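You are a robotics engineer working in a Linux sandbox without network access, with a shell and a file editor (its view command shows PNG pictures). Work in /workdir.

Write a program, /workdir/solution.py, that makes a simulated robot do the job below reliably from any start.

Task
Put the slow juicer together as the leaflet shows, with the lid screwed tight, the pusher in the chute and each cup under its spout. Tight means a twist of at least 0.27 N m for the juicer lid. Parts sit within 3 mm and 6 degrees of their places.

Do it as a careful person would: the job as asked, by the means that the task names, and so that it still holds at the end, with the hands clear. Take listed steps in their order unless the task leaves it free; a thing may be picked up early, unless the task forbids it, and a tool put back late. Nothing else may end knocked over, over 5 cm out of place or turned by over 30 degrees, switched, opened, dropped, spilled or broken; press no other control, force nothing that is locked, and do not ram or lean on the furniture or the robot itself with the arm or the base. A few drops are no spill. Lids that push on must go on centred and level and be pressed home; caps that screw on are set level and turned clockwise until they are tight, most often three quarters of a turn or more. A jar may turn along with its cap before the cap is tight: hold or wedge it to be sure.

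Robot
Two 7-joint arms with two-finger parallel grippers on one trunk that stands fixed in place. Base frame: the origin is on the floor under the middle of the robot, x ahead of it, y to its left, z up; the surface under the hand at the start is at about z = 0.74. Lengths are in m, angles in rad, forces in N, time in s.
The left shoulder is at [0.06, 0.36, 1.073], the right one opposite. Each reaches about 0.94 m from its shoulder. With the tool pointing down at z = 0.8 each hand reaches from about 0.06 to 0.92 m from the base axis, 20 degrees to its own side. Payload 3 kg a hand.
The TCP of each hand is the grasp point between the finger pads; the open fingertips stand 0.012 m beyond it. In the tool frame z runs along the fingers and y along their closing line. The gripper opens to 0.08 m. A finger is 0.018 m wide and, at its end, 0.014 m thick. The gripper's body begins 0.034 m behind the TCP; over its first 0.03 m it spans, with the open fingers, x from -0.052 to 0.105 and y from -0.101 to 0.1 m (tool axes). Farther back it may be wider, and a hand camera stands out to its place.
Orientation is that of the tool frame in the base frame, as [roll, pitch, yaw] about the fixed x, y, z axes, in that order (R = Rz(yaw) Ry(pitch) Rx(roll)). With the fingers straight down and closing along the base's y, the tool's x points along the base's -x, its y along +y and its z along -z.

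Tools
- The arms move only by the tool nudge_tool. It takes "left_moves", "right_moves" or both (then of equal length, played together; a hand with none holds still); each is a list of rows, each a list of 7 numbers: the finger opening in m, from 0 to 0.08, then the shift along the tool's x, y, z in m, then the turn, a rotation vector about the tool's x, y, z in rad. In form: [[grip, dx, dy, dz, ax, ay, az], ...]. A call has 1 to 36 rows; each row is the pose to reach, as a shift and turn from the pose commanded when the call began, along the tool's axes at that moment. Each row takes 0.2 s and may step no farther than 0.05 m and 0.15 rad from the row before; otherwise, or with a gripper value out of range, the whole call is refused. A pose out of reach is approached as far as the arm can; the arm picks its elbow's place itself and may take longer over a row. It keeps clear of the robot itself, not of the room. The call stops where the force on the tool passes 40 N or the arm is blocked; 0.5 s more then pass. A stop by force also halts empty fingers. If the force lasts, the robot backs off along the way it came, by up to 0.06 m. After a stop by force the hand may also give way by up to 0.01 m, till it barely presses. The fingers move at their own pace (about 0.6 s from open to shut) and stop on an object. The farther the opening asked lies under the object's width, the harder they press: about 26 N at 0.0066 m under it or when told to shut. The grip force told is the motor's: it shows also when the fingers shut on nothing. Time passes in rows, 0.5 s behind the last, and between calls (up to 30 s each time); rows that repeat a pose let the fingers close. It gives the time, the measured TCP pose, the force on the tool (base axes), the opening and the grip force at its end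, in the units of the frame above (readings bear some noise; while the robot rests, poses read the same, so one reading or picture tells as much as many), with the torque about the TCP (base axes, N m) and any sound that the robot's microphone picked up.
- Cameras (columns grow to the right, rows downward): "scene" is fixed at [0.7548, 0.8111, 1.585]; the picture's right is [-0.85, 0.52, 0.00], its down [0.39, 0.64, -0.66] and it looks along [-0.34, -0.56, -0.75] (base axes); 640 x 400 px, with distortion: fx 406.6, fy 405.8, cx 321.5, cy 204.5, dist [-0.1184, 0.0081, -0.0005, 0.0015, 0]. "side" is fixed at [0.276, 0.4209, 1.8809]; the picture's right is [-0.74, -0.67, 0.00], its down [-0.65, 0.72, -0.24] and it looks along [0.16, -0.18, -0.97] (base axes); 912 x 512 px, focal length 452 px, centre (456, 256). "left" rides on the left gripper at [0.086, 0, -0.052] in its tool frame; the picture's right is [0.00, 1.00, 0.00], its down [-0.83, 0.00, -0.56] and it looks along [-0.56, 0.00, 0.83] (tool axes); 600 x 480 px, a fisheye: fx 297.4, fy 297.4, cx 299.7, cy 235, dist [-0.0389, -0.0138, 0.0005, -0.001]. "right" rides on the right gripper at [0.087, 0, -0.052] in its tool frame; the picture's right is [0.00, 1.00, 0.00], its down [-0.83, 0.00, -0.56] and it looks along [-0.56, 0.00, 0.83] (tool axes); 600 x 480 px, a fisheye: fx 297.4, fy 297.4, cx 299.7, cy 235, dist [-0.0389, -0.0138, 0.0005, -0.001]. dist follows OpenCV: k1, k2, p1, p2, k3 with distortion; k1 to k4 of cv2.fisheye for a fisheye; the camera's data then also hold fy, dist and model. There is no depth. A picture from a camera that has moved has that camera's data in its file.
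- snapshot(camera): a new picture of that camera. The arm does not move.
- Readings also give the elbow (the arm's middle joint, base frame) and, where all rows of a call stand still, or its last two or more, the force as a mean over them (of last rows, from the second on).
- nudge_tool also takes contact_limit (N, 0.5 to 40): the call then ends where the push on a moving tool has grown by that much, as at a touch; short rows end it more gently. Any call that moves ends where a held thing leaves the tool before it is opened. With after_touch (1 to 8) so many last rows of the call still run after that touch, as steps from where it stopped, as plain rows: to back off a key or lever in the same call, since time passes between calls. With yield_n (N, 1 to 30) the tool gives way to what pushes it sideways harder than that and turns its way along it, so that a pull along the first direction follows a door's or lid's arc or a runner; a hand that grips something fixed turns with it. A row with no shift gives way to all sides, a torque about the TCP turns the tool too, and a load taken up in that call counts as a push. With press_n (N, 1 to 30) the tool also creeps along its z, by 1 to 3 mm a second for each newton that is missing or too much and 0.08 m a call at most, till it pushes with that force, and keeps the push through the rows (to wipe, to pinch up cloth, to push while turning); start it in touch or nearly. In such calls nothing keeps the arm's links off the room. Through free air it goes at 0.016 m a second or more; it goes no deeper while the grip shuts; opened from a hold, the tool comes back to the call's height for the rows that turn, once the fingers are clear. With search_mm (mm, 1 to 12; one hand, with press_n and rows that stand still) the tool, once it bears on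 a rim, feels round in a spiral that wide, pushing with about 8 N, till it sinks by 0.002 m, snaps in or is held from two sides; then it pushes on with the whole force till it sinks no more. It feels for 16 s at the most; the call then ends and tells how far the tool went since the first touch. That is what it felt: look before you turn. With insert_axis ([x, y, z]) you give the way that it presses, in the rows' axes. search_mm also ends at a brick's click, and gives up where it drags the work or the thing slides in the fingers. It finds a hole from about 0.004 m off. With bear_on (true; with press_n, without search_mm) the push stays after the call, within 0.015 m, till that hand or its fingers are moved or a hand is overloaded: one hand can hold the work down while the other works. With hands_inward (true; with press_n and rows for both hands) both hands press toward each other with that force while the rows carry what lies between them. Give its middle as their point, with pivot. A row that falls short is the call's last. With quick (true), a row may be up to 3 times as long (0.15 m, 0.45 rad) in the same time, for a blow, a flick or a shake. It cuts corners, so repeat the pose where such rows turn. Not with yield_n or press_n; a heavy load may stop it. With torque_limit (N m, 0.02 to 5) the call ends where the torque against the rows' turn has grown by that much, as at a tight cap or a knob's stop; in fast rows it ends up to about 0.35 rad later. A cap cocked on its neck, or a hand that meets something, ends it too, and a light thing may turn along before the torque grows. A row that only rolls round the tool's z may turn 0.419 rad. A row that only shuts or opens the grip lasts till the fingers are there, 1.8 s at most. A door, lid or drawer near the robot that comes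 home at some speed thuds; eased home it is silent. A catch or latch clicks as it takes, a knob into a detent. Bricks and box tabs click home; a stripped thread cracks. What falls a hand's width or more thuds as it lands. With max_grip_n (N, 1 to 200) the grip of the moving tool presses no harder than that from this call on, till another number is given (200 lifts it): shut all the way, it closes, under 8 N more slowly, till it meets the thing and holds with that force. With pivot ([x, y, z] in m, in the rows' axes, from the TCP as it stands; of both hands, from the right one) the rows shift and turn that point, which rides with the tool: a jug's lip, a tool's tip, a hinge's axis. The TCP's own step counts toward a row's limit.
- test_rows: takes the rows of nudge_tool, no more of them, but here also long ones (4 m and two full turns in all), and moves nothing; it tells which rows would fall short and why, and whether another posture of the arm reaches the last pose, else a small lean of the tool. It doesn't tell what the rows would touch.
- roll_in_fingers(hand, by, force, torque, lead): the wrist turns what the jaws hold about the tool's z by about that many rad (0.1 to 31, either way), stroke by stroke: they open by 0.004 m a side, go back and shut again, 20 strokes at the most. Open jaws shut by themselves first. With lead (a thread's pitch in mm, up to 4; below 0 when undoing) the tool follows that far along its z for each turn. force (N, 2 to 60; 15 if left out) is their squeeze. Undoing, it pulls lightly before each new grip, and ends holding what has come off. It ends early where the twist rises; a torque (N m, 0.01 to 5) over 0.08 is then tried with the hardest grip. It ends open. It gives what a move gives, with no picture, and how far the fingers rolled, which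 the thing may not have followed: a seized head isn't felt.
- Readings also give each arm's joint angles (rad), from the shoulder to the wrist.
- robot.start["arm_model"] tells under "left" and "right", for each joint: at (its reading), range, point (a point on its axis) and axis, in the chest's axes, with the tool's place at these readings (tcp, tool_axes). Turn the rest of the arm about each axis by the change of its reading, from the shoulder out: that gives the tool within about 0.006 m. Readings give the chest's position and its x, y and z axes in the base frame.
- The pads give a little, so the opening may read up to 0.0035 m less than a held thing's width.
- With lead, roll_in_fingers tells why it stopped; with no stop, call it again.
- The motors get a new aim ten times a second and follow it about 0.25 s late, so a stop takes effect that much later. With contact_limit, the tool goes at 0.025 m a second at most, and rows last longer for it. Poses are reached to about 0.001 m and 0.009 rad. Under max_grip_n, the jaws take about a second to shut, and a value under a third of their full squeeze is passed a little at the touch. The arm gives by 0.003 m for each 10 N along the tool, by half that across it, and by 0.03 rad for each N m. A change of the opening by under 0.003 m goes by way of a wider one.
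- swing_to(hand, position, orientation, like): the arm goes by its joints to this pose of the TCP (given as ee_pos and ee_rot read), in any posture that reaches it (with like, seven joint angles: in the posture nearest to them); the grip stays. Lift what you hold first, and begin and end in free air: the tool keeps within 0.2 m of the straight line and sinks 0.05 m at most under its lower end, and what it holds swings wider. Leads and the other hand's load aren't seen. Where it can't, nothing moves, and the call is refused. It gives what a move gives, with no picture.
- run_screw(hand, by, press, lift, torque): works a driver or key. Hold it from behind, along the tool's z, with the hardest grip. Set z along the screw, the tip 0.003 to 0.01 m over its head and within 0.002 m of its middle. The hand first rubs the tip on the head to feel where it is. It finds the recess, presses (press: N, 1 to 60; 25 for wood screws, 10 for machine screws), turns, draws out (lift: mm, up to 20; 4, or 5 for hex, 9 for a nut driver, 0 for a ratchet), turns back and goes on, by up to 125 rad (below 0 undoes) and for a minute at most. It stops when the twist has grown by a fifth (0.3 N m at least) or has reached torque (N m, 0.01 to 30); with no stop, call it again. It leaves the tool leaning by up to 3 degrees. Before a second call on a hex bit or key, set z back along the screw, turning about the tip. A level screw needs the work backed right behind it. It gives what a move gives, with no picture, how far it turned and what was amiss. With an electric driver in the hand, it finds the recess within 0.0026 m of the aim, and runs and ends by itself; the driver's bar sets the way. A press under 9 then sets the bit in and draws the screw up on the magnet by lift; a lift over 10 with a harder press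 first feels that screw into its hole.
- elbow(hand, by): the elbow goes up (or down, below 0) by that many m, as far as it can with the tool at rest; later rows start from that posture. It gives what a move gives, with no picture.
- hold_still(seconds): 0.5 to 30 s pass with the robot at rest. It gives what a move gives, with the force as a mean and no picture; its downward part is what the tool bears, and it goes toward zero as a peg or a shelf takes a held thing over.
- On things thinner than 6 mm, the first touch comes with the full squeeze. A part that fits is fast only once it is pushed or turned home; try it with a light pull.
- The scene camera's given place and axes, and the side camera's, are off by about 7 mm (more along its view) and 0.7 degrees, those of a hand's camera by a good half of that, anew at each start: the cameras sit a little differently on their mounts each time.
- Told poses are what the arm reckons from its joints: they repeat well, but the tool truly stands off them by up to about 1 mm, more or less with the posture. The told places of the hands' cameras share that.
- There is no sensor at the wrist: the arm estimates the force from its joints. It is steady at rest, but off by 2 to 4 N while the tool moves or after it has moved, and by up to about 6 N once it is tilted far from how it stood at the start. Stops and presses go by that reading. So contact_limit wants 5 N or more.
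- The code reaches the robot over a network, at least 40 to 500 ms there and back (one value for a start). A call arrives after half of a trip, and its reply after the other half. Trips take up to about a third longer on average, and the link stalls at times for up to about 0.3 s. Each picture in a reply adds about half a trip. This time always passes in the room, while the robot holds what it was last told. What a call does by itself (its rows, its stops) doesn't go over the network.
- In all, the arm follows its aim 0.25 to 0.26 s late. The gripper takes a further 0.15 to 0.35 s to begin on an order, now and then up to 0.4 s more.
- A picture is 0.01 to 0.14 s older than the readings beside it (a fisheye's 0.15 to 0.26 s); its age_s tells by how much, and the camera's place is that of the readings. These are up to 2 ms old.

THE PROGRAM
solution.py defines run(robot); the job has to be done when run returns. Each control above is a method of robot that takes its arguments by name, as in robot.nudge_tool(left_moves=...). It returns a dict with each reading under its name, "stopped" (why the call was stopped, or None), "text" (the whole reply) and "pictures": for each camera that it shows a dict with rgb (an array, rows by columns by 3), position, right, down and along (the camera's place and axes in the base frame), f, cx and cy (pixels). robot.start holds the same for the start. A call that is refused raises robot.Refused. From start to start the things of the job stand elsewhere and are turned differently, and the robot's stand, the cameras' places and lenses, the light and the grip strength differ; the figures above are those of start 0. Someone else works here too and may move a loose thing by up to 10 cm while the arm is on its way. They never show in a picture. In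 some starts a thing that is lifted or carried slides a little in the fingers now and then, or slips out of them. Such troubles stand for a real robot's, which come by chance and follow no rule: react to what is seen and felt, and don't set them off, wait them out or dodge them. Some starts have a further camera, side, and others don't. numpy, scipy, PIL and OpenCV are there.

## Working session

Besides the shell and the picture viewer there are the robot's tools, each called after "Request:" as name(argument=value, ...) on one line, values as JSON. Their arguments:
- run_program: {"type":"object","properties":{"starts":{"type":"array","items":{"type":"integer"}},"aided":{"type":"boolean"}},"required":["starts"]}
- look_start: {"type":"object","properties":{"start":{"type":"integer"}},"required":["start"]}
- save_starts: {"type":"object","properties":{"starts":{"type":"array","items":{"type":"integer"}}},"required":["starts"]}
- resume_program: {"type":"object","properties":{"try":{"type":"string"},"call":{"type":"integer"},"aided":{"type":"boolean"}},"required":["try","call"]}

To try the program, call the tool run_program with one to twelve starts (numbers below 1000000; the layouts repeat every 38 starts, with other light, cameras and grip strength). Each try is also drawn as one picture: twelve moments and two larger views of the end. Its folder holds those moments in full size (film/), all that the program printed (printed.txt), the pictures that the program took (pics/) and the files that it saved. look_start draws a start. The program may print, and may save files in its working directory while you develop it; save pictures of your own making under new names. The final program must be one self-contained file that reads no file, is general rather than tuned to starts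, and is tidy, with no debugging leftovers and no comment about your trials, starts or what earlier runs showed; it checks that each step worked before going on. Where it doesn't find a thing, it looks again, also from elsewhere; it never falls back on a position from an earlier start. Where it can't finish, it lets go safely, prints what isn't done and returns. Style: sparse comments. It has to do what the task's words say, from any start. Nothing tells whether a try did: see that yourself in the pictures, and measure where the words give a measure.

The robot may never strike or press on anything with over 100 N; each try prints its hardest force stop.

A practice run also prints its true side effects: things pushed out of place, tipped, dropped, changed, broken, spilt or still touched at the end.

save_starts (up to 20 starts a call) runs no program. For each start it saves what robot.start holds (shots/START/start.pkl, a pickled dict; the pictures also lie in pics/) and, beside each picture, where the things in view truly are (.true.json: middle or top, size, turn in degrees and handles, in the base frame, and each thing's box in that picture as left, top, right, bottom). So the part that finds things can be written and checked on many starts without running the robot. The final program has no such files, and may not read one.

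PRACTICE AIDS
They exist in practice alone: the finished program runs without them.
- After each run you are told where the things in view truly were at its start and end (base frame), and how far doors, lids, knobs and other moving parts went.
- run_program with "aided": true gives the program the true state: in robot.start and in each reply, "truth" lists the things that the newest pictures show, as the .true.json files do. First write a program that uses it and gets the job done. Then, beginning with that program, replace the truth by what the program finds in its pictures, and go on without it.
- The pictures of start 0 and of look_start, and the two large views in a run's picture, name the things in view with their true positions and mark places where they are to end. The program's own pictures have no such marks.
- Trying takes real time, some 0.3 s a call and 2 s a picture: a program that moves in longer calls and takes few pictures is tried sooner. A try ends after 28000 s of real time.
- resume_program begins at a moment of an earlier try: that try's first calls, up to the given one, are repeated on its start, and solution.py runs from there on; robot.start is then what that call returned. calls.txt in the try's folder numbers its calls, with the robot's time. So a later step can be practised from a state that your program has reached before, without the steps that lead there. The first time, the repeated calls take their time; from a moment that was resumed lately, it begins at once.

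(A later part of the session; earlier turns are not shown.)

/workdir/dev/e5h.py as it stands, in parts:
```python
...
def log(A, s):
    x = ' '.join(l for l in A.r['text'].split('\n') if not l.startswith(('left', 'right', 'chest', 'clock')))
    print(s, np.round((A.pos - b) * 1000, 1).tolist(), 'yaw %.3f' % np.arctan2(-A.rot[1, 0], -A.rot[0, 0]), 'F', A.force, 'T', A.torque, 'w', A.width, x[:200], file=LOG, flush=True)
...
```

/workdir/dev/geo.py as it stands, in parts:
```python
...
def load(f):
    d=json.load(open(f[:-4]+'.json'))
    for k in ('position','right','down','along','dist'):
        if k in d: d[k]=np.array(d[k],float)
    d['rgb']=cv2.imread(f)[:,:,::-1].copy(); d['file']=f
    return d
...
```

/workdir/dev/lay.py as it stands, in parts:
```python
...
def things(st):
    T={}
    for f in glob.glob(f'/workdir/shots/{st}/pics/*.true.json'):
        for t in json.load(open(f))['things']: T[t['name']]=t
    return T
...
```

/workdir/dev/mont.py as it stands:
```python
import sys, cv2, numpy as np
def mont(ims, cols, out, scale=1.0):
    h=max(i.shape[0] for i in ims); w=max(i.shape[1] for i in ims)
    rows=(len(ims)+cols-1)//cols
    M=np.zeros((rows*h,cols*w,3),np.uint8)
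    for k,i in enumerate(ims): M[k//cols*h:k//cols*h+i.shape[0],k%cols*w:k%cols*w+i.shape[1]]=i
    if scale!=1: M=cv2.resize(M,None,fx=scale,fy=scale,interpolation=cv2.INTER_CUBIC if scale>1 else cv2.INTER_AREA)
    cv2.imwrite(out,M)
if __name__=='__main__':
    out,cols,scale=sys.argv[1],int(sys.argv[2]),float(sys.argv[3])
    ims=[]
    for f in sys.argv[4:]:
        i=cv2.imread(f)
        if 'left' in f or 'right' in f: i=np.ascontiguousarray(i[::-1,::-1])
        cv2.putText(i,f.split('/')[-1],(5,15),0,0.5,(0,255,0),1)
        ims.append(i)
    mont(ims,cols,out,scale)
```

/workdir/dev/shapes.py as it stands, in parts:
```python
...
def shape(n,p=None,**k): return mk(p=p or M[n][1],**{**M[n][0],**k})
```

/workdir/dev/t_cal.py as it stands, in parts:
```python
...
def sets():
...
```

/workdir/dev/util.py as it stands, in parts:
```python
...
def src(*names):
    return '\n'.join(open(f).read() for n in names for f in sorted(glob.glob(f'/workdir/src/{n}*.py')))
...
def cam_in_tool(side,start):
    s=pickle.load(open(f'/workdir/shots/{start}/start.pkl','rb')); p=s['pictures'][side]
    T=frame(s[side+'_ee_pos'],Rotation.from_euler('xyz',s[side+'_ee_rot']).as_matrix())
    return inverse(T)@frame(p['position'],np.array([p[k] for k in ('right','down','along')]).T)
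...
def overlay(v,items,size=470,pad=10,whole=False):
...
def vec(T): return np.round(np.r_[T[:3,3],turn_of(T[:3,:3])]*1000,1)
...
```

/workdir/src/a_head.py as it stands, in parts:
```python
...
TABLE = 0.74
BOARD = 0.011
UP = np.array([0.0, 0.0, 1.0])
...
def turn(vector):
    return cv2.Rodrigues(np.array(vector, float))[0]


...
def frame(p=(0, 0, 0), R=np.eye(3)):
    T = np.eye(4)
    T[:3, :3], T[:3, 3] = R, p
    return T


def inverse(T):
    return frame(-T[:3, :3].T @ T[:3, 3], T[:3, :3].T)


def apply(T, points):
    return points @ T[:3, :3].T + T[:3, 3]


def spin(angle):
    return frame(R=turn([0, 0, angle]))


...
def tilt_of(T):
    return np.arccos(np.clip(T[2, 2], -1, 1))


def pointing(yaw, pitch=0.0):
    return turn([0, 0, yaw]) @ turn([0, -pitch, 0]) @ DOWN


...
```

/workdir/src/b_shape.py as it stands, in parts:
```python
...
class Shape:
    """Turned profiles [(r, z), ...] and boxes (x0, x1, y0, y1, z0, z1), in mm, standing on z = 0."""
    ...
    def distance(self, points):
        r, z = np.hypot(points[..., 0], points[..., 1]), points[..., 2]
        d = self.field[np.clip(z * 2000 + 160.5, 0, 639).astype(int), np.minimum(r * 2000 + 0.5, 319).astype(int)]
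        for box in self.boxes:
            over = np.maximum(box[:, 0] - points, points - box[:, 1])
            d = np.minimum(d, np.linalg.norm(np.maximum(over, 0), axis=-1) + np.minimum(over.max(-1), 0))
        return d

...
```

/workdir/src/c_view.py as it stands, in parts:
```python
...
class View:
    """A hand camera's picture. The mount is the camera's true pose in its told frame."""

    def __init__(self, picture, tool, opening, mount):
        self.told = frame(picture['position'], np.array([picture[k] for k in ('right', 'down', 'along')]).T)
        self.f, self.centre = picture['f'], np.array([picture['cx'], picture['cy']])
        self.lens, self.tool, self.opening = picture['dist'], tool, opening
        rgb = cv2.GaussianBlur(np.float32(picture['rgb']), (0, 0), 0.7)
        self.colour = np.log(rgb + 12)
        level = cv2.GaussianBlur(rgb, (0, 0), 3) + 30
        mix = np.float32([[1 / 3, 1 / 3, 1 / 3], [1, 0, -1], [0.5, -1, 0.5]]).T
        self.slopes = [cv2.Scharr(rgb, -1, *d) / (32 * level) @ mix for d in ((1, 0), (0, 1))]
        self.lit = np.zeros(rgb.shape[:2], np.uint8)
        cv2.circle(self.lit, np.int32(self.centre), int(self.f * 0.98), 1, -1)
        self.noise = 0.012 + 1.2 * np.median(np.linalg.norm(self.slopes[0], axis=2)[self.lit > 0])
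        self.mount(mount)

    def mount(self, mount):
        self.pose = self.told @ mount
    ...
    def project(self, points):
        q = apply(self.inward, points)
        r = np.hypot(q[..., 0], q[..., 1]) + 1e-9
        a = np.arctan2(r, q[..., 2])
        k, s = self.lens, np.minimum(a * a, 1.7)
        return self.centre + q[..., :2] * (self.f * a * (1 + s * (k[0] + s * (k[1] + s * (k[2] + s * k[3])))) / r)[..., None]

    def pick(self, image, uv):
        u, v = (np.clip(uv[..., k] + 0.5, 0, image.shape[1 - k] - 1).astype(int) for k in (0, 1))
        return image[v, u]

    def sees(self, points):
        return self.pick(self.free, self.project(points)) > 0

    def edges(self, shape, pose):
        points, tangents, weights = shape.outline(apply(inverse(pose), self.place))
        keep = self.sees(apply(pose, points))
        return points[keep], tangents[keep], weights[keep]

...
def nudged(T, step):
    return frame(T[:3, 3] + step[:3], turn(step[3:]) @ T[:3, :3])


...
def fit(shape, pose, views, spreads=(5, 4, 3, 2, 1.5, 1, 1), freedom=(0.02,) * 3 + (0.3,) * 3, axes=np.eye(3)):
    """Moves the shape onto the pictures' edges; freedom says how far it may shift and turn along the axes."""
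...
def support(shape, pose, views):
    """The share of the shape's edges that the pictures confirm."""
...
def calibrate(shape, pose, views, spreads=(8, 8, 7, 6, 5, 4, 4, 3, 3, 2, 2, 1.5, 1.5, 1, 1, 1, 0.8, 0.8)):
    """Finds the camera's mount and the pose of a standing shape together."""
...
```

```bash
cd /workdir; python3 - <<'E'
s=open('src/c_view.py').read()
s=s.replace("""        self.colour = np.log(rgb + 12)
""","")
s=s.replace("""        self.mount(mount)

    def mount""","""        tone = np.log(rgb + 12) @ np.float32([[1 / 3, 1 / 3, 1 / 3], [1, -1, 0], [0, 1, -1]]).T
        warm = tone[(self.lit > 0) & (tone[..., 1] + tone[..., 2] > 0.25)]
        self.tone = tone - np.median(warm[warm[:, 0] >= np.median(warm[:, 0])], 0) if len(warm) else tone
        self.mount(mount)

    def mount""")
s=s.replace('''    """A hand camera's picture. The mount is the camera's true pose in its told frame."""''','''    """A hand camera's picture. The mount is the camera's true pose in its told frame.

    A tone is log brightness, red over green and green over blue, each relative to the table's wood.
    """''')
s=s.replace("""    def edges(self, shape, pose):""","""    def sample(self, image, points):
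        uv = np.float32(self.project(points))
        return cv2.remap(image, uv[..., 0], uv[..., 1], cv2.INTER_LINEAR), self.pick(self.free, uv)

    def edges(self, shape, pose):""")
open('src/c_view.py','w').write(s)
E
cat > src/d_parts.py <<'E'


# ---------------------------------------------------------------- parts

class Part:
    """Lengths in mm. The paint (tone, spread) shows at the spot (r, z); rims (r, z) guide the search.

    The seat (y, z) is in the base's frame. A grip is (radius of the pinched wall or 0, TCP height, width, opening).
    """

    def __init__(self, name, profiles, paint, spot, seat=None, grip=None, rims=(), lugs=(), order=0, **drawing):
        self.name, self.paint, self.order = name, np.array(paint), order
        self.round, self.shape = Shape(profiles, **drawing), Shape(profiles, lugs, **drawing)
        self.lugs = Shape(boxes=lugs, clear=True) if lugs else None
        around = np.arange(8) * np.pi / 4
        self.spots = np.c_[spot[0] * np.cos(around), spot[0] * np.sin(around), np.full(8, spot[1])] * MM
        self.rims = np.array(rims) * MM
        self.seat = seat and frame([0, seat[0] * MM, seat[1] * MM], turn([0, 0, -np.pi / 2]))
        self.grip = grip and np.array(grip) * MM
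        self.pose = None

    def centre(self, pose=None):
        return apply(self.pose if pose is None else pose, self.shape.middle)


CLEAR = [(-0.3, -0.13, -0.2), (0.4, 0.12, 0.14)]
GREY = [(-0.5, -0.15, -0.25), (0.7, 0.12, 0.14)]
DARK = [(-1.5, -0.13, -0.22), (0.5, 0.14, 0.16)]
BOARD_PAINT = [(-0.6, 0.05, -0.11), (0.25, 0.08, 0.09)]


def make_base():
    body = [(0, 6), (60, 6), (54.9, 105.4), (54.9, 113.6), (50.9, 113.6), (50.9, 105.4), (6.4, 105.4), (6.4, 134.4),
            (4.3, 137), (0, 137)]
    base = Part('base', [body], [(-0.52, 0.48, -0.27), (0.6, 0.2, 0.13)], (30, 90))
    base.round = base.shape = Shape([body], [(-63.5, 63.5, -127.6, 127.6, 0, 6)], [(93, 28.8, 7), (-93, 28.8, 7)])
    return base


def make_parts():
    """The loose parts, in the leaflet's order."""
    cup = [(0, 0), (27, 0), (27.9, 78)]
    posts = [(42, 44.5, -4.7, 4.7, 8, 52), (-44.5, -42, -4.7, 4.7, 8, 52)]
    return [
        Part('juice cup', [cup + [(0, 78)]], CLEAR, (10, 60), (93, 7), (0, 70, 55, 80), [(27, 0), (27, 78)], clear=True),
        Part('pulp cup', [cup + [(24.7, 78), (24, 4), (0, 4)]], DARK, (8, 70), (-93, 7), (0, 70, 55, 80), [(26.5, 78)]),
        Part('bowl', [[(0, 0), (49.7, 0), (49.7, 52), (0, 52)]], CLEAR, (28, 15), (0, 105.4), (48.5, 48, 3, 30),
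             [(49, 1), (49, 52)], [(49, 83.8, -14.1, 14.1, 1, 15.8), (-83.8, -49, -9.9, 9.9, 0, 14.7)], 1,
             rings=[(0, 7.6, 3.4)], clear=True),
        Part('seal', [[(7.5, 0), (15.8, 0), (15.8, 10), (7.5, 10)]], [(-0.4, 0.37, 0.42), (0.4, 0.12, 0.16)], (11.5, 9),
             (0, 109.4), (0, 14, 31, 50), pitch=1.5),
        Part('cage', [[(41.7, z0), (45.8, z0), (45.8, z1), (41.7, z1)] for z0, z1 in ((0, 8), (52, 62))], GREY, (44, 61),
             (0, 109.4), (43.8, 64, 4, 30), [(44, 6), (44, 61)], posts + [p[2:4] + p[:2] + p[4:] for p in posts], 4),
        Part('sieve', [[(0, 0), (28.8, 0), (40.2, 61.7), (40.3, 76), (36.8, 76), (25, 3), (0, 3)]], DARK, (15, 68),
             (0, 109.4), (38.6, 77, 3.5, 30), [(38.5, 76)]),
        Part('auger', [[(0, 0), (21.1, 0), (27.8, 56.4), (23.9, 62.6), (8.8, 63.6), (8.8, 84), (0, 84)]],
             [(-0.63, 0.23, 0.25), (0.35, 0.1, 0.14)], (10, 35), (0, 119), (0, 79, 17.5, 44), pitch=2),
        Part('lid', [[(0, 0), (54.8, 0), (51.1, 43), (22.6, 61), (22.6, 106), (0, 106)]], CLEAR, (35, 35), (0, 151),
             (0, 94, 45, 80), [(54, 2), (51, 43), (22, 106)], rings=[(0, 19.2, 57.4)], clear=True),
        Part('pusher', [[(0, 0), (17.3, 0), (18.2, 42.2), (23.8, 42.2), (23.8, 45.8), (11.1, 47.3), (11.3, 68), (0, 68)]],
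             [(-1.3, -0.14, -0.25), (0.4, 0.1, 0.12)], (8, 30), (0, 211), (0, 63, 23, 50), pitch=2),
    ]


def likeness(tones, paint):
    return np.exp(-0.5 * (((tones - paint[0]) / paint[1]) ** 2).sum(-1))


def table_grid(centre, half, step=0.0025):
    x, y = (np.arange(c - h, c + h, step) for c, h in zip(centre, half))
    return np.stack(np.meshgrid(x, y, [TABLE], indexing='ij'), -1)[:, :, 0]


def mean_over(views, grid, measure):
    """Averages a map over the views that see each place; near views count more."""
    total, count = 0.0, 0.2
    for view in views:
        tones, seen = view.sample(view.tone, grid)
        weight = seen * np.minimum(0.16 / ((grid - view.place) ** 2).sum(-1), 1.5) ** 1.5
        total, count = total + weight * measure(tones), count + weight
    return total / count


def rim_map(views, grid, radius):
    """How well a level circle of this radius, centred on each place of the grid, lies on edges."""
    def directions(tones):
        gx, gy = (cv2.Sobel(tones * np.float32([1, 2, 2]), -1, *d) / 8 for d in ((1, 0), (0, 1)))
        return ((gx + 1j * gy) ** 2).sum(-1) / ((gx ** 2 + gy ** 2).sum(-1) + 0.03 ** 2)

    field, step = mean_over(views, grid, directions), grid[0, 1, 1] - grid[0, 0, 1]
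    span = np.arange(-int(radius / step) - 3, int(radius / step) + 4) * step
    place = span + 1j * span[:, None]
    kernel = np.exp(-0.5 * ((abs(place) - radius) / 0.0025) ** 2 + 2j * np.angle(place))
    return sum(cv2.filter2D(f(field), -1, f(kernel), borderType=cv2.BORDER_CONSTANT) for f in (np.real, np.imag)) / abs(kernel).sum()


def likely_places(part, views, grid, count):
    if len(part.rims):
        heat = np.max([sum(rim_map(views, grid + UP * (z + lift), r) for r, z in part.rims) for lift in (0, BOARD)], 0)
    else:
        heat = mean_over(views, grid + UP * (part.spots[0, 2] + 0.003), lambda tones: likeness(tones, part.paint))
        heat = cv2.GaussianBlur(heat, (0, 0), part.shape.radius / 0.005)
    places = []
    while len(places) < count and heat.max() > max([0.02] + [0.4 * h for h, _ in places]):
        place = grid[np.unravel_index(heat.argmax(), heat.shape)]
        places.append((heat.max(), place))
        heat[np.linalg.norm(grid - place, axis=-1) < 0.035] = 0
    return [place for _, place in places]


def nearest_views(views, point, count=4):
    return sorted((v for v in views if v.sees(point)), key=lambda v: np.linalg.norm(v.place - point))[:count]


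def merit(part, pose, views):
    points = apply(pose, part.spots)
    shades = [likeness(v.pick(v.tone, v.project(points[v.sees(points)])), part.paint) for v in views]
    paint = np.concatenate(shades + [[0.0]]).mean()
    return support(part.round, pose, views) * min(1.0, 0.4 + 2 * paint)


def attitudes(part, place, tilt, count):
    height = np.cos(tilt) * part.shape.height / 2 + np.sin(tilt) * part.shape.radius * 0.8 + 0.004
    for a in np.arange(count) * 2 * np.pi / count:
        yield frame(place + UP * height, turn([tilt * np.cos(a), tilt * np.sin(a), 0])) @ frame(-part.shape.middle)


def best_fit(part, starts, views):
    poses = [fit(part.round, pose, views, (7, 6, 5, 4, 3, 2)) for pose in starts]
    pose = fit(part.round, max(poses, key=lambda pose: merit(part, pose, views)), views, (3, 2, 1.5, 1, 1))
    return merit(part, pose, views), pose


def with_yaw(part, pose, views):
    if not part.order:
        return pose
    turned = [pose @ spin(a) for a in np.arange(0, 2 * np.pi / part.order, 0.04)]
    pose = max(turned, key=lambda pose: support(part.lugs, pose, views))
    return fit(part.shape, pose, views, (2, 1.5, 1, 1))


def search(part, views, grid, count=4):
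    """Candidate (merit, pose) pairs on this stretch of the table, the best first."""
    found = []
    for place in likely_places(part, views, grid, count):
        near = nearest_views(views, place + part.shape.middle)
        found.append(best_fit(part, attitudes(part, place, 0.0, 1), near))
        starts = [found[-1][1]]
        if found[-1][0] < 0.6 and len(found) < 3:
            starts += attitudes(part, place, np.arcsin(min(0.55, 0.009 / part.shape.radius)), 6)
            if part.name in ('auger', 'pusher'):
                starts += attitudes(part, place, 1.45, 10)
            found[-1] = best_fit(part, starts, near)
    return sorted(found, key=lambda pair: -pair[0])
E
cat > dev/t_find.py <<'E'
from util import *
exec(src('d'))
from t_cal import sets
TN={'base':'slow juicer base','bowl':'juicer bowl','juice cup':'juice cup','pulp cup':'pulp cup','cage':'wiper cage','sieve':'sieve basket','seal':'shaft seal','lid':'juicer lid','pusher':'pusher','auger':'auger'}
par,mounts=pickle.load(open('dev/joint.pkl','rb')); SETS=sets(); parts=make_parts()
for j in range(0,12,2):
    st,_,b,_,T=SETS[j]; V=[]
    for k in (j,j+1):
        for v in SETS[k][3]: v.mount(mounts[k])
        V+=SETS[k][3][:3]
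    grid=table_grid(b[:2]+[0.02,-0.04],(0.32,0.64)); print('start',st)
    for p in parts:
        t0=time.time(); F=search(p,V,grid); t=T.get(TN[p.name])
        print('  %-9s %.1fs tilt %2d |'%(p.name,time.time()-t0,t['tilt'] if t else -1),' ; '.join('%.2f d%.0f t%.0f'%(m,np.linalg.norm(p.centre(P)-(t['centre'] if t else 0))*1000,np.degrees(tilt_of(P))) for m,P in F),
          ('yaw %.0f/%.0f'%(np.degrees(np.arctan2(*with_yaw(p,F[0][1],nearest_views(V,p.centre(F[0][1])))[1::-1,0])),t['yaw']) if p.order and t else ''))
E
python3 dev/t_find.py
```

```text
start 0
  juice cup 0.8s tilt  0 | 0.64 d542 t18 ; 0.60 d1 t0 ; 0.27 d313 t14 ; 0.12 d133 t12 
  pulp cup  0.8s tilt 16 | 0.73 d1 t16 ; 0.28 d680 t12 ; 0.23 d542 t1 ; 0.14 d845 t5 
  bowl      1.3s tilt  0 | 0.56 d1 t1 ; 0.49 d661 t2 ; 0.33 d196 t11 ; 0.16 d265 t10 yaw -108/-108
  seal      0.4s tilt  0 | 0.71 d2 t8 ; 0.26 d93 t42 
  cage      1.6s tilt  0 | 0.62 d2 t0 ; 0.26 d165 t19 ; 0.24 d666 t9 ; 0.18 d187 t3 yaw 72/-108
  sieve     0.7s tilt  0 | 0.61 d1 t0 ; 0.26 d167 t8 ; 0.16 d681 t6 
  auger     1.3s tilt  0 | 0.55 d2 t1 ; 0.53 d1 t2 ; 0.21 d39 t30 ; 0.19 d19 t26 
  lid       1.4s tilt  0 | 0.61 d1 t0 ; 0.29 d675 t13 ; 0.22 d656 t13 ; 0.12 d513 t2 
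  pusher    0.9s tilt  0 | 0.68 d1 t1 ; 0.20 d183 t24 ; 0.19 d139 t18 ; 0.17 d382 t69 
start 1
  juice cup 0.9s tilt  0 | 0.71 d2 t0 ; 0.40 d210 t1 ; 0.38 d393 t6 ; 0.16 d145 t9 
  pulp cup  0.8s tilt  0 | 0.67 d2 t0 ; 0.33 d352 t10 ; 0.27 d207 t0 ; 0.19 d598 t2 
  bowl      1.3s tilt  0 | 0.51 d2 t1 ; 0.44 d628 t3 ; 0.33 d260 t9 ; 0.15 d349 t7 yaw -47/-47
  seal      0.4s tilt  0 | 0.72 d2 t5 ; 0.27 d407 t28 ; 0.17 d445 t26 
  cage      1.5s tilt 11 | 0.63 d3 t12 ; 0.28 d264 t7 ; 0.26 d256 t3 ; 0.24 d707 t1 yaw 80/-100
  sieve     0.8s tilt  0 | 0.69 d2 t1 ; 0.28 d259 t5 ; 0.24 d364 t12 ; 0.09 d338 t6 
  auger     1.2s tilt 83 | 0.60 d4 t83 ; 0.32 d39 t17 ; 0.10 d34 t17 
  lid       1.4s tilt  0 | 0.60 d2 t0 ; 0.23 d706 t14 ; 0.20 d626 t4 
  pusher    1.2s tilt  0 | 0.57 d2 t0 ; 0.16 d578 t76 ; 0.12 d538 t9 ; 0.10 d400 t25 
start 6
  juice cup 0.9s tilt  0 | 0.72 d2 t0 ; 0.44 d368 t1 ; 0.34 d871 t10 ; 0.11 d578 t3 
  pulp cup  0.7s tilt  0 | 0.73 d2 t0 ; 0.28 d371 t0 ; 0.28 d208 t8 ; 0.20 d500 t5 
  bowl      0.9s tilt  0 | 0.64 d1 t2 ; 0.44 d611 t2 ; 0.40 d261 t15 ; 0.16 d401 t17 yaw -111/-111
  seal      0.2s tilt  0 | 0.76 d3 t8 
  cage      1.5s tilt 12 | 0.69 d2 t12 ; 0.26 d313 t11 ; 0.23 d253 t6 ; 0.23 d665 t5 yaw 40/41
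  sieve     0.7s tilt  0 | 0.71 d2 t1 ; 0.27 d306 t8 ; 0.08 d631 t9 ; 0.07 d393 t25 
  auger     1.5s tilt  0 | 0.57 d2 t0 ; 0.49 d5 t9 ; 0.20 d32 t21 ; 0.14 d28 t29 
  lid       1.8s tilt  0 | 0.59 d2 t0 ; 0.28 d665 t13 ; 0.26 d608 t4 ; 0.11 d393 t3 
  pusher    1.0s tilt 82 | 0.20 d480 t23 ; 0.17 d325 t69 ; 0.16 d291 t4 ; 0.10 d475 t12 
start 9
  juice cup 1.0s tilt  0 | 0.81 d1 t1 ; 0.43 d256 t0 ; 0.18 d731 t3 ; 0.10 d437 t10 
  pulp cup  0.8s tilt  0 | 0.77 d2 t0 ; 0.35 d257 t1 ; 0.25 d187 t9 ; 0.15 d486 t4 
  bowl      1.0s tilt  0 | 0.62 d1 t2 ; 0.48 d488 t2 ; 0.34 d322 t8 ; 0.17 d330 t8 yaw 82/81
  seal      0.4s tilt  0 | 0.75 d1 t6 ; 0.20 d248 t26 
  cage      1.6s tilt  0 | 0.62 d2 t0 ; 0.29 d324 t9 ; 0.24 d677 t7 ; 0.20 d315 t3 yaw 89/179
  sieve     0.8s tilt  0 | 0.68 d1 t1 ; 0.27 d319 t9 ; 0.13 d449 t11 ; 0.09 d317 t14 
  auger     1.5s tilt 83 | 0.65 d1 t83 ; 0.65 d1 t83 ; 0.26 d29 t11 ; 0.14 d42 t36 
  lid       1.5s tilt  0 | 0.62 d1 t0 ; 0.29 d686 t11 ; 0.27 d489 t8 ; 0.09 d373 t6 
  pusher    0.8s tilt  0 | 0.20 d340 t1 ; 0.19 d405 t69 ; 0.17 d531 t95 ; 0.06 d486 t19 
start 10
  juice cup 0.9s tilt  0 | 0.72 d1 t0 ; 0.42 d360 t0 ; 0.25 d805 t2 ; 0.20 d451 t7 
  pulp cup  0.7s tilt  0 | 0.83 d1 t0 ; 0.31 d134 t10 ; 0.29 d359 t1 ; 0.20 d619 t8 
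  bowl      1.0s tilt  0 | 0.64 d1 t1 ; 0.53 d656 t2 ; 0.32 d160 t10 ; 0.14 d518 t13 yaw 94/94
  seal      0.4s tilt 27 | 0.65 d1 t29 ; 0.21 d265 t26 
  cage      1.5s tilt  0 | 0.70 d1 t0 ; 0.26 d154 t5 ; 0.25 d684 t13 ; 0.25 d500 t14 yaw 14/-166
  sieve     0.7s tilt  0 | 0.76 d2 t1 ; 0.36 d504 t15 
  auger     1.0s tilt  0 | 0.62 d1 t1 ; 0.40 d4 t36 ; 0.08 d46 t4 ; 0.07 d37 t21 
  lid       1.5s tilt  0 | 0.69 d1 t0 ; 0.29 d667 t29 ; 0.26 d656 t7 
  pusher    0.9s tilt  0 | 0.33 d191 t78 ; 0.13 d230 t8 ; 0.13 d514 t15 ; 0.10 d363 t23 
start 13
  juice cup 0.8s tilt  0 | 0.75 d2 t1 ; 0.70 d347 t1 ; 0.20 d260 t15 ; 0.13 d360 t7 
  pulp cup  0.7s tilt  0 | 0.73 d2 t1 ; 0.36 d344 t0 ; 0.29 d566 t9 ; 0.18 d297 t13 
  bowl      1.0s tilt  0 | 0.62 d2 t1 ; 0.46 d595 t2 ; 0.32 d262 t8 ; 0.13 d315 t9 yaw 38/38
  seal      0.4s tilt 47 | 0.69 d2 t51 ; 0.41 d164 t42 ; 0.23 d199 t13 
  cage      1.7s tilt  0 | 0.72 d1 t0 ; 0.27 d642 t10 ; 0.26 d255 t5 ; 0.21 d227 t10 yaw 25/114
  sieve     0.9s tilt  0 | 0.73 d2 t1 ; 0.26 d236 t13 ; 0.19 d245 t2 ; 0.11 d309 t4 
  auger     0.9s tilt  0 | 0.62 d2 t2 ; 0.43 d4 t26 ; 0.08 d37 t6 ; 0.03 d36 t7 
  lid       1.6s tilt  0 | 0.63 d2 t0 ; 0.31 d627 t28 ; 0.25 d596 t3 ; 0.09 d426 t4 
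  pusher    0.5s tilt  0 | 0.70 d2 t0 ; 0.22 d450 t7 ; 0.18 d199 t73 ; 0.13 d161 t31 
```

```bash
cd /workdir; python3 - <<'E'
s=open('src/d_parts.py').read()
a=s.index("def likely_places"); b=s.index("def nearest_views")
s=s[:a]+'''def likely_places(part, views, grid, taken):
    if len(part.rims):
        heat = np.max([sum(rim_map(views, grid + UP * (z + lift), r) for r, z in part.rims) for lift in (0, BOARD)], 0)
    else:
        heat = mean_over(views, grid + UP * (part.spots[0, 2] + 0.003), lambda tones: likeness(tones, part.paint))
        size = part.shape.radius / 0.005
        heat = cv2.GaussianBlur(heat, (0, 0), size) - 0.7 * cv2.GaussianBlur(heat, (0, 0), 2.5 * size)
    for other in taken:
        heat[other.covers(grid)] = 0
    places = []
    while len(places) < 5 and heat.max() > max([0.02] + [0.4 * h for h, _ in places]):
        place = grid[np.unravel_index(heat.argmax(), heat.shape)]
        places.append((heat.max(), place))
        heat[np.linalg.norm(grid - place, axis=-1) < 0.04] = 0
    return [place for _, place in places]


'''+s[b:]
a=s.index("def with_yaw")
s=s[:a]+'''def settled(part, pose, views):
    """Refines a pose; a part that leans less than a board's edge would make it lean is stood flat."""
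    pose = fit(part.shape, pose, views, (3, 2, 1.5, 1, 1))
    foot = TABLE + BOARD * (pose[2, 3] > TABLE + BOARD / 2)
    if tilt_of(pose) > 0.3 * BOARD / part.shape.radius or abs(pose[2, 3] - foot) > 0.004:
        return pose
    pose = frame([*part.centre(pose)[:2], foot], turn([0, 0, yaw_of(pose)]))
    return fit(part.shape, pose, views, (2, 1.5, 1, 1), (0.01, 0.01, 0.0003, 1e-4, 1e-4, 0.1))


def with_yaw(part, pose, views):
    turned = [pose @ spin(a) for a in np.arange(0, 2 * np.pi / part.order, 0.04)] if part.order else [pose]
    return max(turned, key=lambda pose: support(part.lugs, pose, views)) if part.order else pose


def search(part, views, grid, taken):
    """The part's pose on this stretch of the table, or None."""
    best = (SURE, None, None)
    for place in likely_places(part, views, grid, taken):
        near = nearest_views(views, place + part.shape.middle)
        score, pose = best_fit(part, attitudes(part, place, 0.0, 1), near)
        if score < 0.6:
            starts = [pose, *attitudes(part, place, np.arcsin(min(0.55, 0.009 / part.shape.radius)), 6)]
            if part.name in ('auger', 'pusher'):
                starts += attitudes(part, place, 1.45, 10)
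            score, pose = best_fit(part, starts, near)
        if score > best[0] and not any(other.covers(part.centre(pose)) for other in taken):
            best = (score, pose, near)
        if best[0] > 0.55:
            break
    _, pose, near = best
    return None if pose is None else settled(part, with_yaw(part, pose, near), near)


def find_sheet(views, centre, inside, outside, shade):
    """Places a large flat thing near the centre: the shade is high at the inside points and low at the outside ones."""
    points, shades = np.vstack([inside, outside]), [np.float32(shade(view.tone)) for view in views]
    best = frame(centre)
    for reach, steps, twist in ((0.12, 13, 0.4), (0.02, 9, 0.06)):
        shifts = np.linspace(-reach, reach, steps)
        poses = [nudged(best, np.array([x, y, 0, 0, 0, a])) for x in shifts for y in shifts for a in shifts * twist / reach]
        spots = np.array([apply(pose, points) for pose in poses])
        values, seen = np.array([view.sample(image, spots) for view, image in zip(views, shades)]).swapaxes(0, 1)
        means = (values * seen).sum(0) / (seen.sum(0) + 0.1)
        scores = means[:, :len(inside)].mean(1) - means[:, len(inside):].mean(1)
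        best = poses[scores.argmax()]
    return best if scores.max() > 0.25 else None


def border(x, y):
    t = np.linspace(-1, 1, 9)[:, None]
    return np.vstack([t * [x, 0, 0] + [0, s * y, 0] for s in (-1, 1)] + [t * [0, y, 0] + [s * x, 0, 0] for s in (-1, 1)])


def find_board(views, centre):
    inside, outside = (np.vstack([border(0.15 + d, 0.13 + d) for d in ds]) for ds in ((-0.006, -0.02), (0.006, 0.02)))
    pose = find_sheet(views, centre, inside + UP * BOARD, outside, lambda tone: np.clip(-2 * tone[..., 0], 0, 1))
    return None if pose is None else fit(BOARD_SHAPE, pose, views, freedom=(0.01, 0.01, 1e-4, 1e-4, 1e-4, 0.05))


def find_leaflet(views, centre):
    slope = frame(R=turn([0, -0.94, 0]))
    inside, outside = (np.vstack([border(0.1 + d, 0.21 + d)[:27] for d in ds]) + [0.1, 0, 0] for ds in ((-0.006, -0.02), (0.008, 0.02)))
    inside, outside = apply(slope, inside), apply(slope, outside)
    outside[:, 2] = np.maximum(outside[:, 2], 0)
    pose = find_sheet(views, centre, inside, outside, lambda tone: np.clip(-3 * (tone[..., 1] + tone[..., 2]), 0, 1))
    return None if pose is None else pose @ slope
'''
s=s.replace('''        return apply(self.pose if pose is None else pose, self.shape.middle)
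''','''        return apply(self.pose if pose is None else pose, self.shape.middle)

    def covers(self, places):
        local = apply(inverse(self.pose), places * [1, 1, 0] + UP * (TABLE + 0.01))
        return (self.shape.distance(local) < 0.012) | (np.linalg.norm((places - self.centre())[..., :2], axis=-1) < self.shape.radius)
''')
s=s.replace("BOARD_PAINT = [(-0.6, 0.05, -0.11), (0.25, 0.08, 0.09)]\n","""SURE = 0.42
BOARD_SHAPE = Shape(boxes=[(-150, 150, -130, 130, 0, 11)], pitch=8)
LEAFLET_SHAPE = Shape(boxes=[(0, 330, -215, 215, -120, 3)], pitch=50)
""")
open('src/d_parts.py','w').write(s)
s=open('src/a_head.py').read()
s=s.replace('''def pointing(''','''def yaw_of(T):
    return np.arctan2(T[1, 0] - T[0, 1], T[0, 0] + T[1, 1])


def pointing(''')
open('src/a_head.py','w').write(s)
E
cat > dev/t_find.py <<'E'
from util import *
exec(src('d'))
from t_cal import sets
from lay import things
TN={'base':'slow juicer base','bowl':'juicer bowl','juice cup':'juice cup','pulp cup':'pulp cup','cage':'wiper cage','sieve':'sieve basket','seal':'shaft seal','lid':'juicer lid','pusher':'pusher','auger':'auger'}
par,mounts=pickle.load(open('dev/joint.pkl','rb')); SETS=sets(); ims=[]
for j in range(0,12,2):
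    st,_,b,_,T=SETS[j]; V=[]; parts=make_parts(); base=make_base(); T={**things(st),**T}
    for k in (j,j+1):
        W=SETS[k][3]; o=[]
        for sub in ([2,3,4,5,6,7,8],[1,2,3,5,7],[1,2,4,6,8],[1,2,3,7]):
            pose,m=calibrate(base.shape,frame(b),[W[i] for i in sub]); c=cam_in_tool(SETS[k][1],st); q=apply(inverse(c),np.array([0,0,0.05]))
            o.append(np.round(c[:3,:3]@(apply(m,q)-apply(mounts[k],q))*1000,1))
        print('cal',*o)
        for v in W: v.mount(mounts[k])
        V+=W[:3]
    base.pose=pose
    grid=table_grid(b[:2]+[0.02,-0.04],(0.32,0.64)); print('start',st,end=': '); taken=[base]; t0=time.time()
    for i in (5,4,7,1,2,0,6,3,8):
        p=parts[i]; p.pose=P=search(p,V,grid,taken); t=T.get(TN[p.name])
        if P is None: print(p.name,'NONE',end=' | '); continue
        taken.append(p)
        print('%s %.2f d%.0f t%.0f/%d'%(p.name,merit(p,P,nearest_views(V,p.centre())),np.linalg.norm(p.centre(P)-t['centre'])*1000,np.degrees(tilt_of(P)),t['tilt']),end=' | ')
    print('%.1fs'%(time.time()-t0)); t0=time.time()
    items=[]
    for y,n in ((0.3,'juicer basket board'),(-0.3,'juicer lid board')):
        P=find_board(V,b+[0,y,0]); items.append((BOARD_SHAPE,P)); print('   board',vec(P)[[0,1,5]],T.get(n,{}).get('centre'),np.radians(T.get(n,{'yaw':0})['yaw']+90).round(3))
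    P=find_leaflet(V,b+[0.2,0,0]); t=T.get('slow juicer leaflet'); print('   leaflet',apply(P,np.array([0.1635,0,0])),np.degrees(np.arctan2(-P[0,1],P[1,1]))-90,t and (t['centre'],t['yaw']),'%.1fs'%(time.time()-t0))
    ims.append(overlay(V[2],items+[(Shape(boxes=[(0,327,-210,210,-1,0)],pitch=8),P)],size=600,whole=True))
mont(ims,3,'v/a.png')
E
python3 dev/t_find.py; grep -h -E "shut|lifted" runs/005_start12/log.txt | cut -c1-200
```

```text
cal [ 0.2 -0.2 -0.3] [ 0.2 -0.5 -0.9] [ 0.3  0.2 -0.1] [ 0.1 -0.3 -0.6]
cal [-0.1  0.1 -0.1] [0.1 0.1 0.2] [-0.1  0.1 -0.3] [0.2 0.  0.1]
start 0: sieve 0.61 d1 t0/0 | cage 0.62 d2 t0/0 | lid 0.61 d1 t0/0 | pulp cup 0.73 d1 t16/16 | bowl 0.56 d1 t0/0 | juice cup 0.60 d1 t0/0 | auger 0.54 d2 t0/0 | seal 0.70 d1 t0/0 | pusher 0.67 d1 t0/0 | 8.1s
   board [ 516.4  413.7 -116.1] [0.518, 0.414, 0.745] -0.122
   board [ 517.6 -183.   -44.6] [0.519, -0.182, 0.745] -0.052
   leaflet [0.826 0.117 0.872] -94.67915532690172 ([0.83, 0.117, 0.873], -95.0) 0.7s
cal [-0.  -0.1  0.1] [-0.2  0.6 -0.2] [ 0.4 -0.8  0.7] [-0.1  0.7 -0.1]
cal [-0.  -0.1 -0.4] [-0.2  0.  -0. ] [ 0.   0.1 -0.2] [-0.2 -0.1  0.2]
start 1: sieve 0.69 d2 t0/0 | cage 0.64 d3 t12/11 | lid 0.61 d2 t0/0 | pulp cup 0.70 d2 t0/0 | bowl 0.51 d2 t0/0 | juice cup 0.71 d2 t0/0 | auger 0.60 d4 t83/83 | seal 0.72 d2 t0/0 | pusher 0.56 d1 t0/0 | 6.7s
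   board [568.6 244.  -67.4] [0.568, 0.245, 0.745] -0.07
   board [ 594.2 -366.  -105.8] [0.594, -0.364, 0.745] -0.105
   leaflet [ 0.946 -0.046  0.872] -96.78000057571474 None 0.6s
cal [ 0.1  0.1 -0.1] [0.  0.2 0. ] [ 0.1 -0.1  0.1] [ 0.1  0.2 -0. ]
cal [ 0.1  0.1 -0.3] [-0.   0.1 -0.3] [0.2 0.1 0.1] [0.1 0.1 0. ]
start 6: sieve 0.70 d1 t0/0 | cage 0.69 d2 t12/12 | lid 0.59 d2 t0/0 | pulp cup 0.74 d2 t0/0 | bowl 0.63 d1 t0/0 | juice cup 0.72 d2 t0/0 | auger 0.57 d2 t0/0 | seal 0.71 d3 t0/0 | pusher 0.66 d3 t82/82 | 6.6s
   board [ 662.   353.9 -102.8] [0.663, 0.355, 0.745] -0.105
   board [ 635.1 -236.     7.4] [0.636, -0.234, 0.745] 0.0
   leaflet [0.961 0.071 0.872] -86.18028136579451 None 0.5s
cal [ 0.   0.1 -0.4] [-0.1  0.1 -0.5] [ 0.2  0.2 -0.2] [ 0.1  0.1 -0.1]
cal [ 0.  -0.1 -0.2] [-0.1  0.1 -0.5] [-0.  -0.3  0. ] [-0.   0.1  0.4]
start 9: sieve 0.66 d1 t0/0 | cage 0.62 d2 t0/0 | lid 0.61 d1 t0/0 | pulp cup 0.78 d2 t0/0 | bowl 0.61 d1 t0/0 | juice cup 0.80 d1 t0/0 | auger 0.65 d1 t83/83 | seal 0.74 d1 t0/0 | pusher 0.64 d2 t0/0 | 5.9s
   board [476.  314.1 -60.9] [0.477, 0.315, 0.745] -0.052
   board [ 514.9 -300.8  108.5] [0.516, -0.299, 0.745] 0.105
   leaflet [ 0.821 -0.018  0.872] -82.74253459500957 ([0.82, -0.013, 0.873], -82.0) 0.6s
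cal [ 0.1 -0.  -0.4] [ 0.  -0.2 -0.3] [ 0.1  0.2 -0.1] [ 0.1 -0.1 -0. ]
cal [-0.  -0.2 -0. ] [ 0.  -0.3  0.1] [-0.1  0.1  0.1] [ 0.1 -0.3  0.3]
start 10: sieve 0.75 d1 t0/0 | cage 0.71 d1 t0/0 | lid 0.68 d1 t0/0 | pulp cup 0.83 d1 t0/0 | bowl 0.64 d1 t0/0 | juice cup 0.71 d0 t0/0 | auger 0.61 d1 t0/0 | seal 0.65 d1 t29/27 | pusher 0.70 d1 t0/0 | 5.3s
   board [434.6 314.7  27.6] None 1.571
   board [ 439.8 -292.7    2.6] [0.44, -0.292, 0.745] 0.0
   leaflet [ 0.776 -0.02   0.872] -87.03971805849075 None 0.6s
cal [0.  0.  0.1] [-0.3  0.1 -0.1] [0.5 0.1 0.5] [-0.3  0.1 -0.2]
cal [ 0.1  0.1 -0. ] [ 0.2  0.3 -0.4] [ 0.1 -0.1  0.1] [ 0.3  0.4 -0.3]
start 13: sieve 0.70 d2 t0/0 | cage 0.72 d1 t0/0 | lid 0.62 d1 t0/0 | pulp cup 0.73 d1 t0/0 | bowl 0.61 d2 t0/0 | juice cup 0.74 d2 t0/0 | auger 0.59 d2 t0/0 | seal 0.69 d2 t51/47 | pusher 0.70 d2 t0/0 | 5.4s
   board [504.4 252.9 -31.8] [0.504, 0.252, 0.745] -0.035
   board [ 483.2 -378.1  -61.6] [0.482, -0.378, 0.745] -0.07
   leaflet [ 0.836 -0.054  0.872] -92.5783100780887 ([0.835, -0.052, 0.873], -92.0) 0.6s
shut [-137.6  -51.3   74.6] F [0.5 1.5 0.7] T [-0.03 -0.19 -0.06] w 0.055 40.1 None
lifted [-137.2  -51.8  234.2] F [ 1.5  0.8 -0.7] T [ 0.    0.13 -0.11] w 0.055 40.0 None
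shut [-192.2 -453.7   73.5] F [0.8 1.1 0.3] T [-0.14  0.18 -0.03] w 0.0552 39.9 None
lifted [-192.1 -453.5  233.5] F [ 2.2  0.5 -1.2] T [ 0.1   0.12 -0.27] w 0.0552 39.8 None
shut [106.3 230.2  58.3] F [-0.7  0.6  1.6] T [-0.05 -0.25  0.01] w 0.0032 40.5 None
lifted [106.3 230.2 206.8] F [ 0.8 -0.1  0.5] T [-0.01 -0.07  0.1 ] w 0.0032 40.1 None
shut [  46.2 -565.4   15.7] F [1.2 1.7 0.6] T [ 0.   -0.07 -0.2 ] w 0.0302 40.1 None
lifted [  46.3 -566.   195.1] F [ 1.6 -0.3  1.7] T [ 0.23  0.05 -0.09] w 0.0302 39.4 None
shut [-102.2  339.2   75. ] F [0.9 0.  2.6] T [ 0.11 -0.17 -0.02] w 0.0029 39.7 None
lifted [-102.4  338.7  243.5] F [-0.4  0.5  0.1] T [-0.06 -0.13  0.05] w 0.0029 40.0 None
shut [-163.2  194.    88. ] F [-0.1  0.1  0.4] T [-0.13 -0.13  0.11] w 0.0032 40.7 None
lifted [-163.6  193.7  271.3] F [-0.1  0.5 -1.3] T [-0.18 -0.1   0.05] w 0.0032 39.9 None
shut [-152.1 -212.9   91. ] F [0.6 1.  1.5] T [-0.06  0.03  0.04] w 0.017 39.6 None
lifted [-152.2 -213.6  290.1] F [ 1.   0.7 -1.2] T [ 0.08  0.1  -0.1 ] w 0.017 40.0 None
shut [   2.4 -252.7  106.3] F [ 1.5  0.4 -0.7] T [-0.06  0.1   0.07] w 0.0449 39.7 None
lifted [   2.3 -253.   324.6] F [-0.4  1.9 -0.6] T [-0.22 -0.1   0.14] w 0.0449 40.1 None
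```

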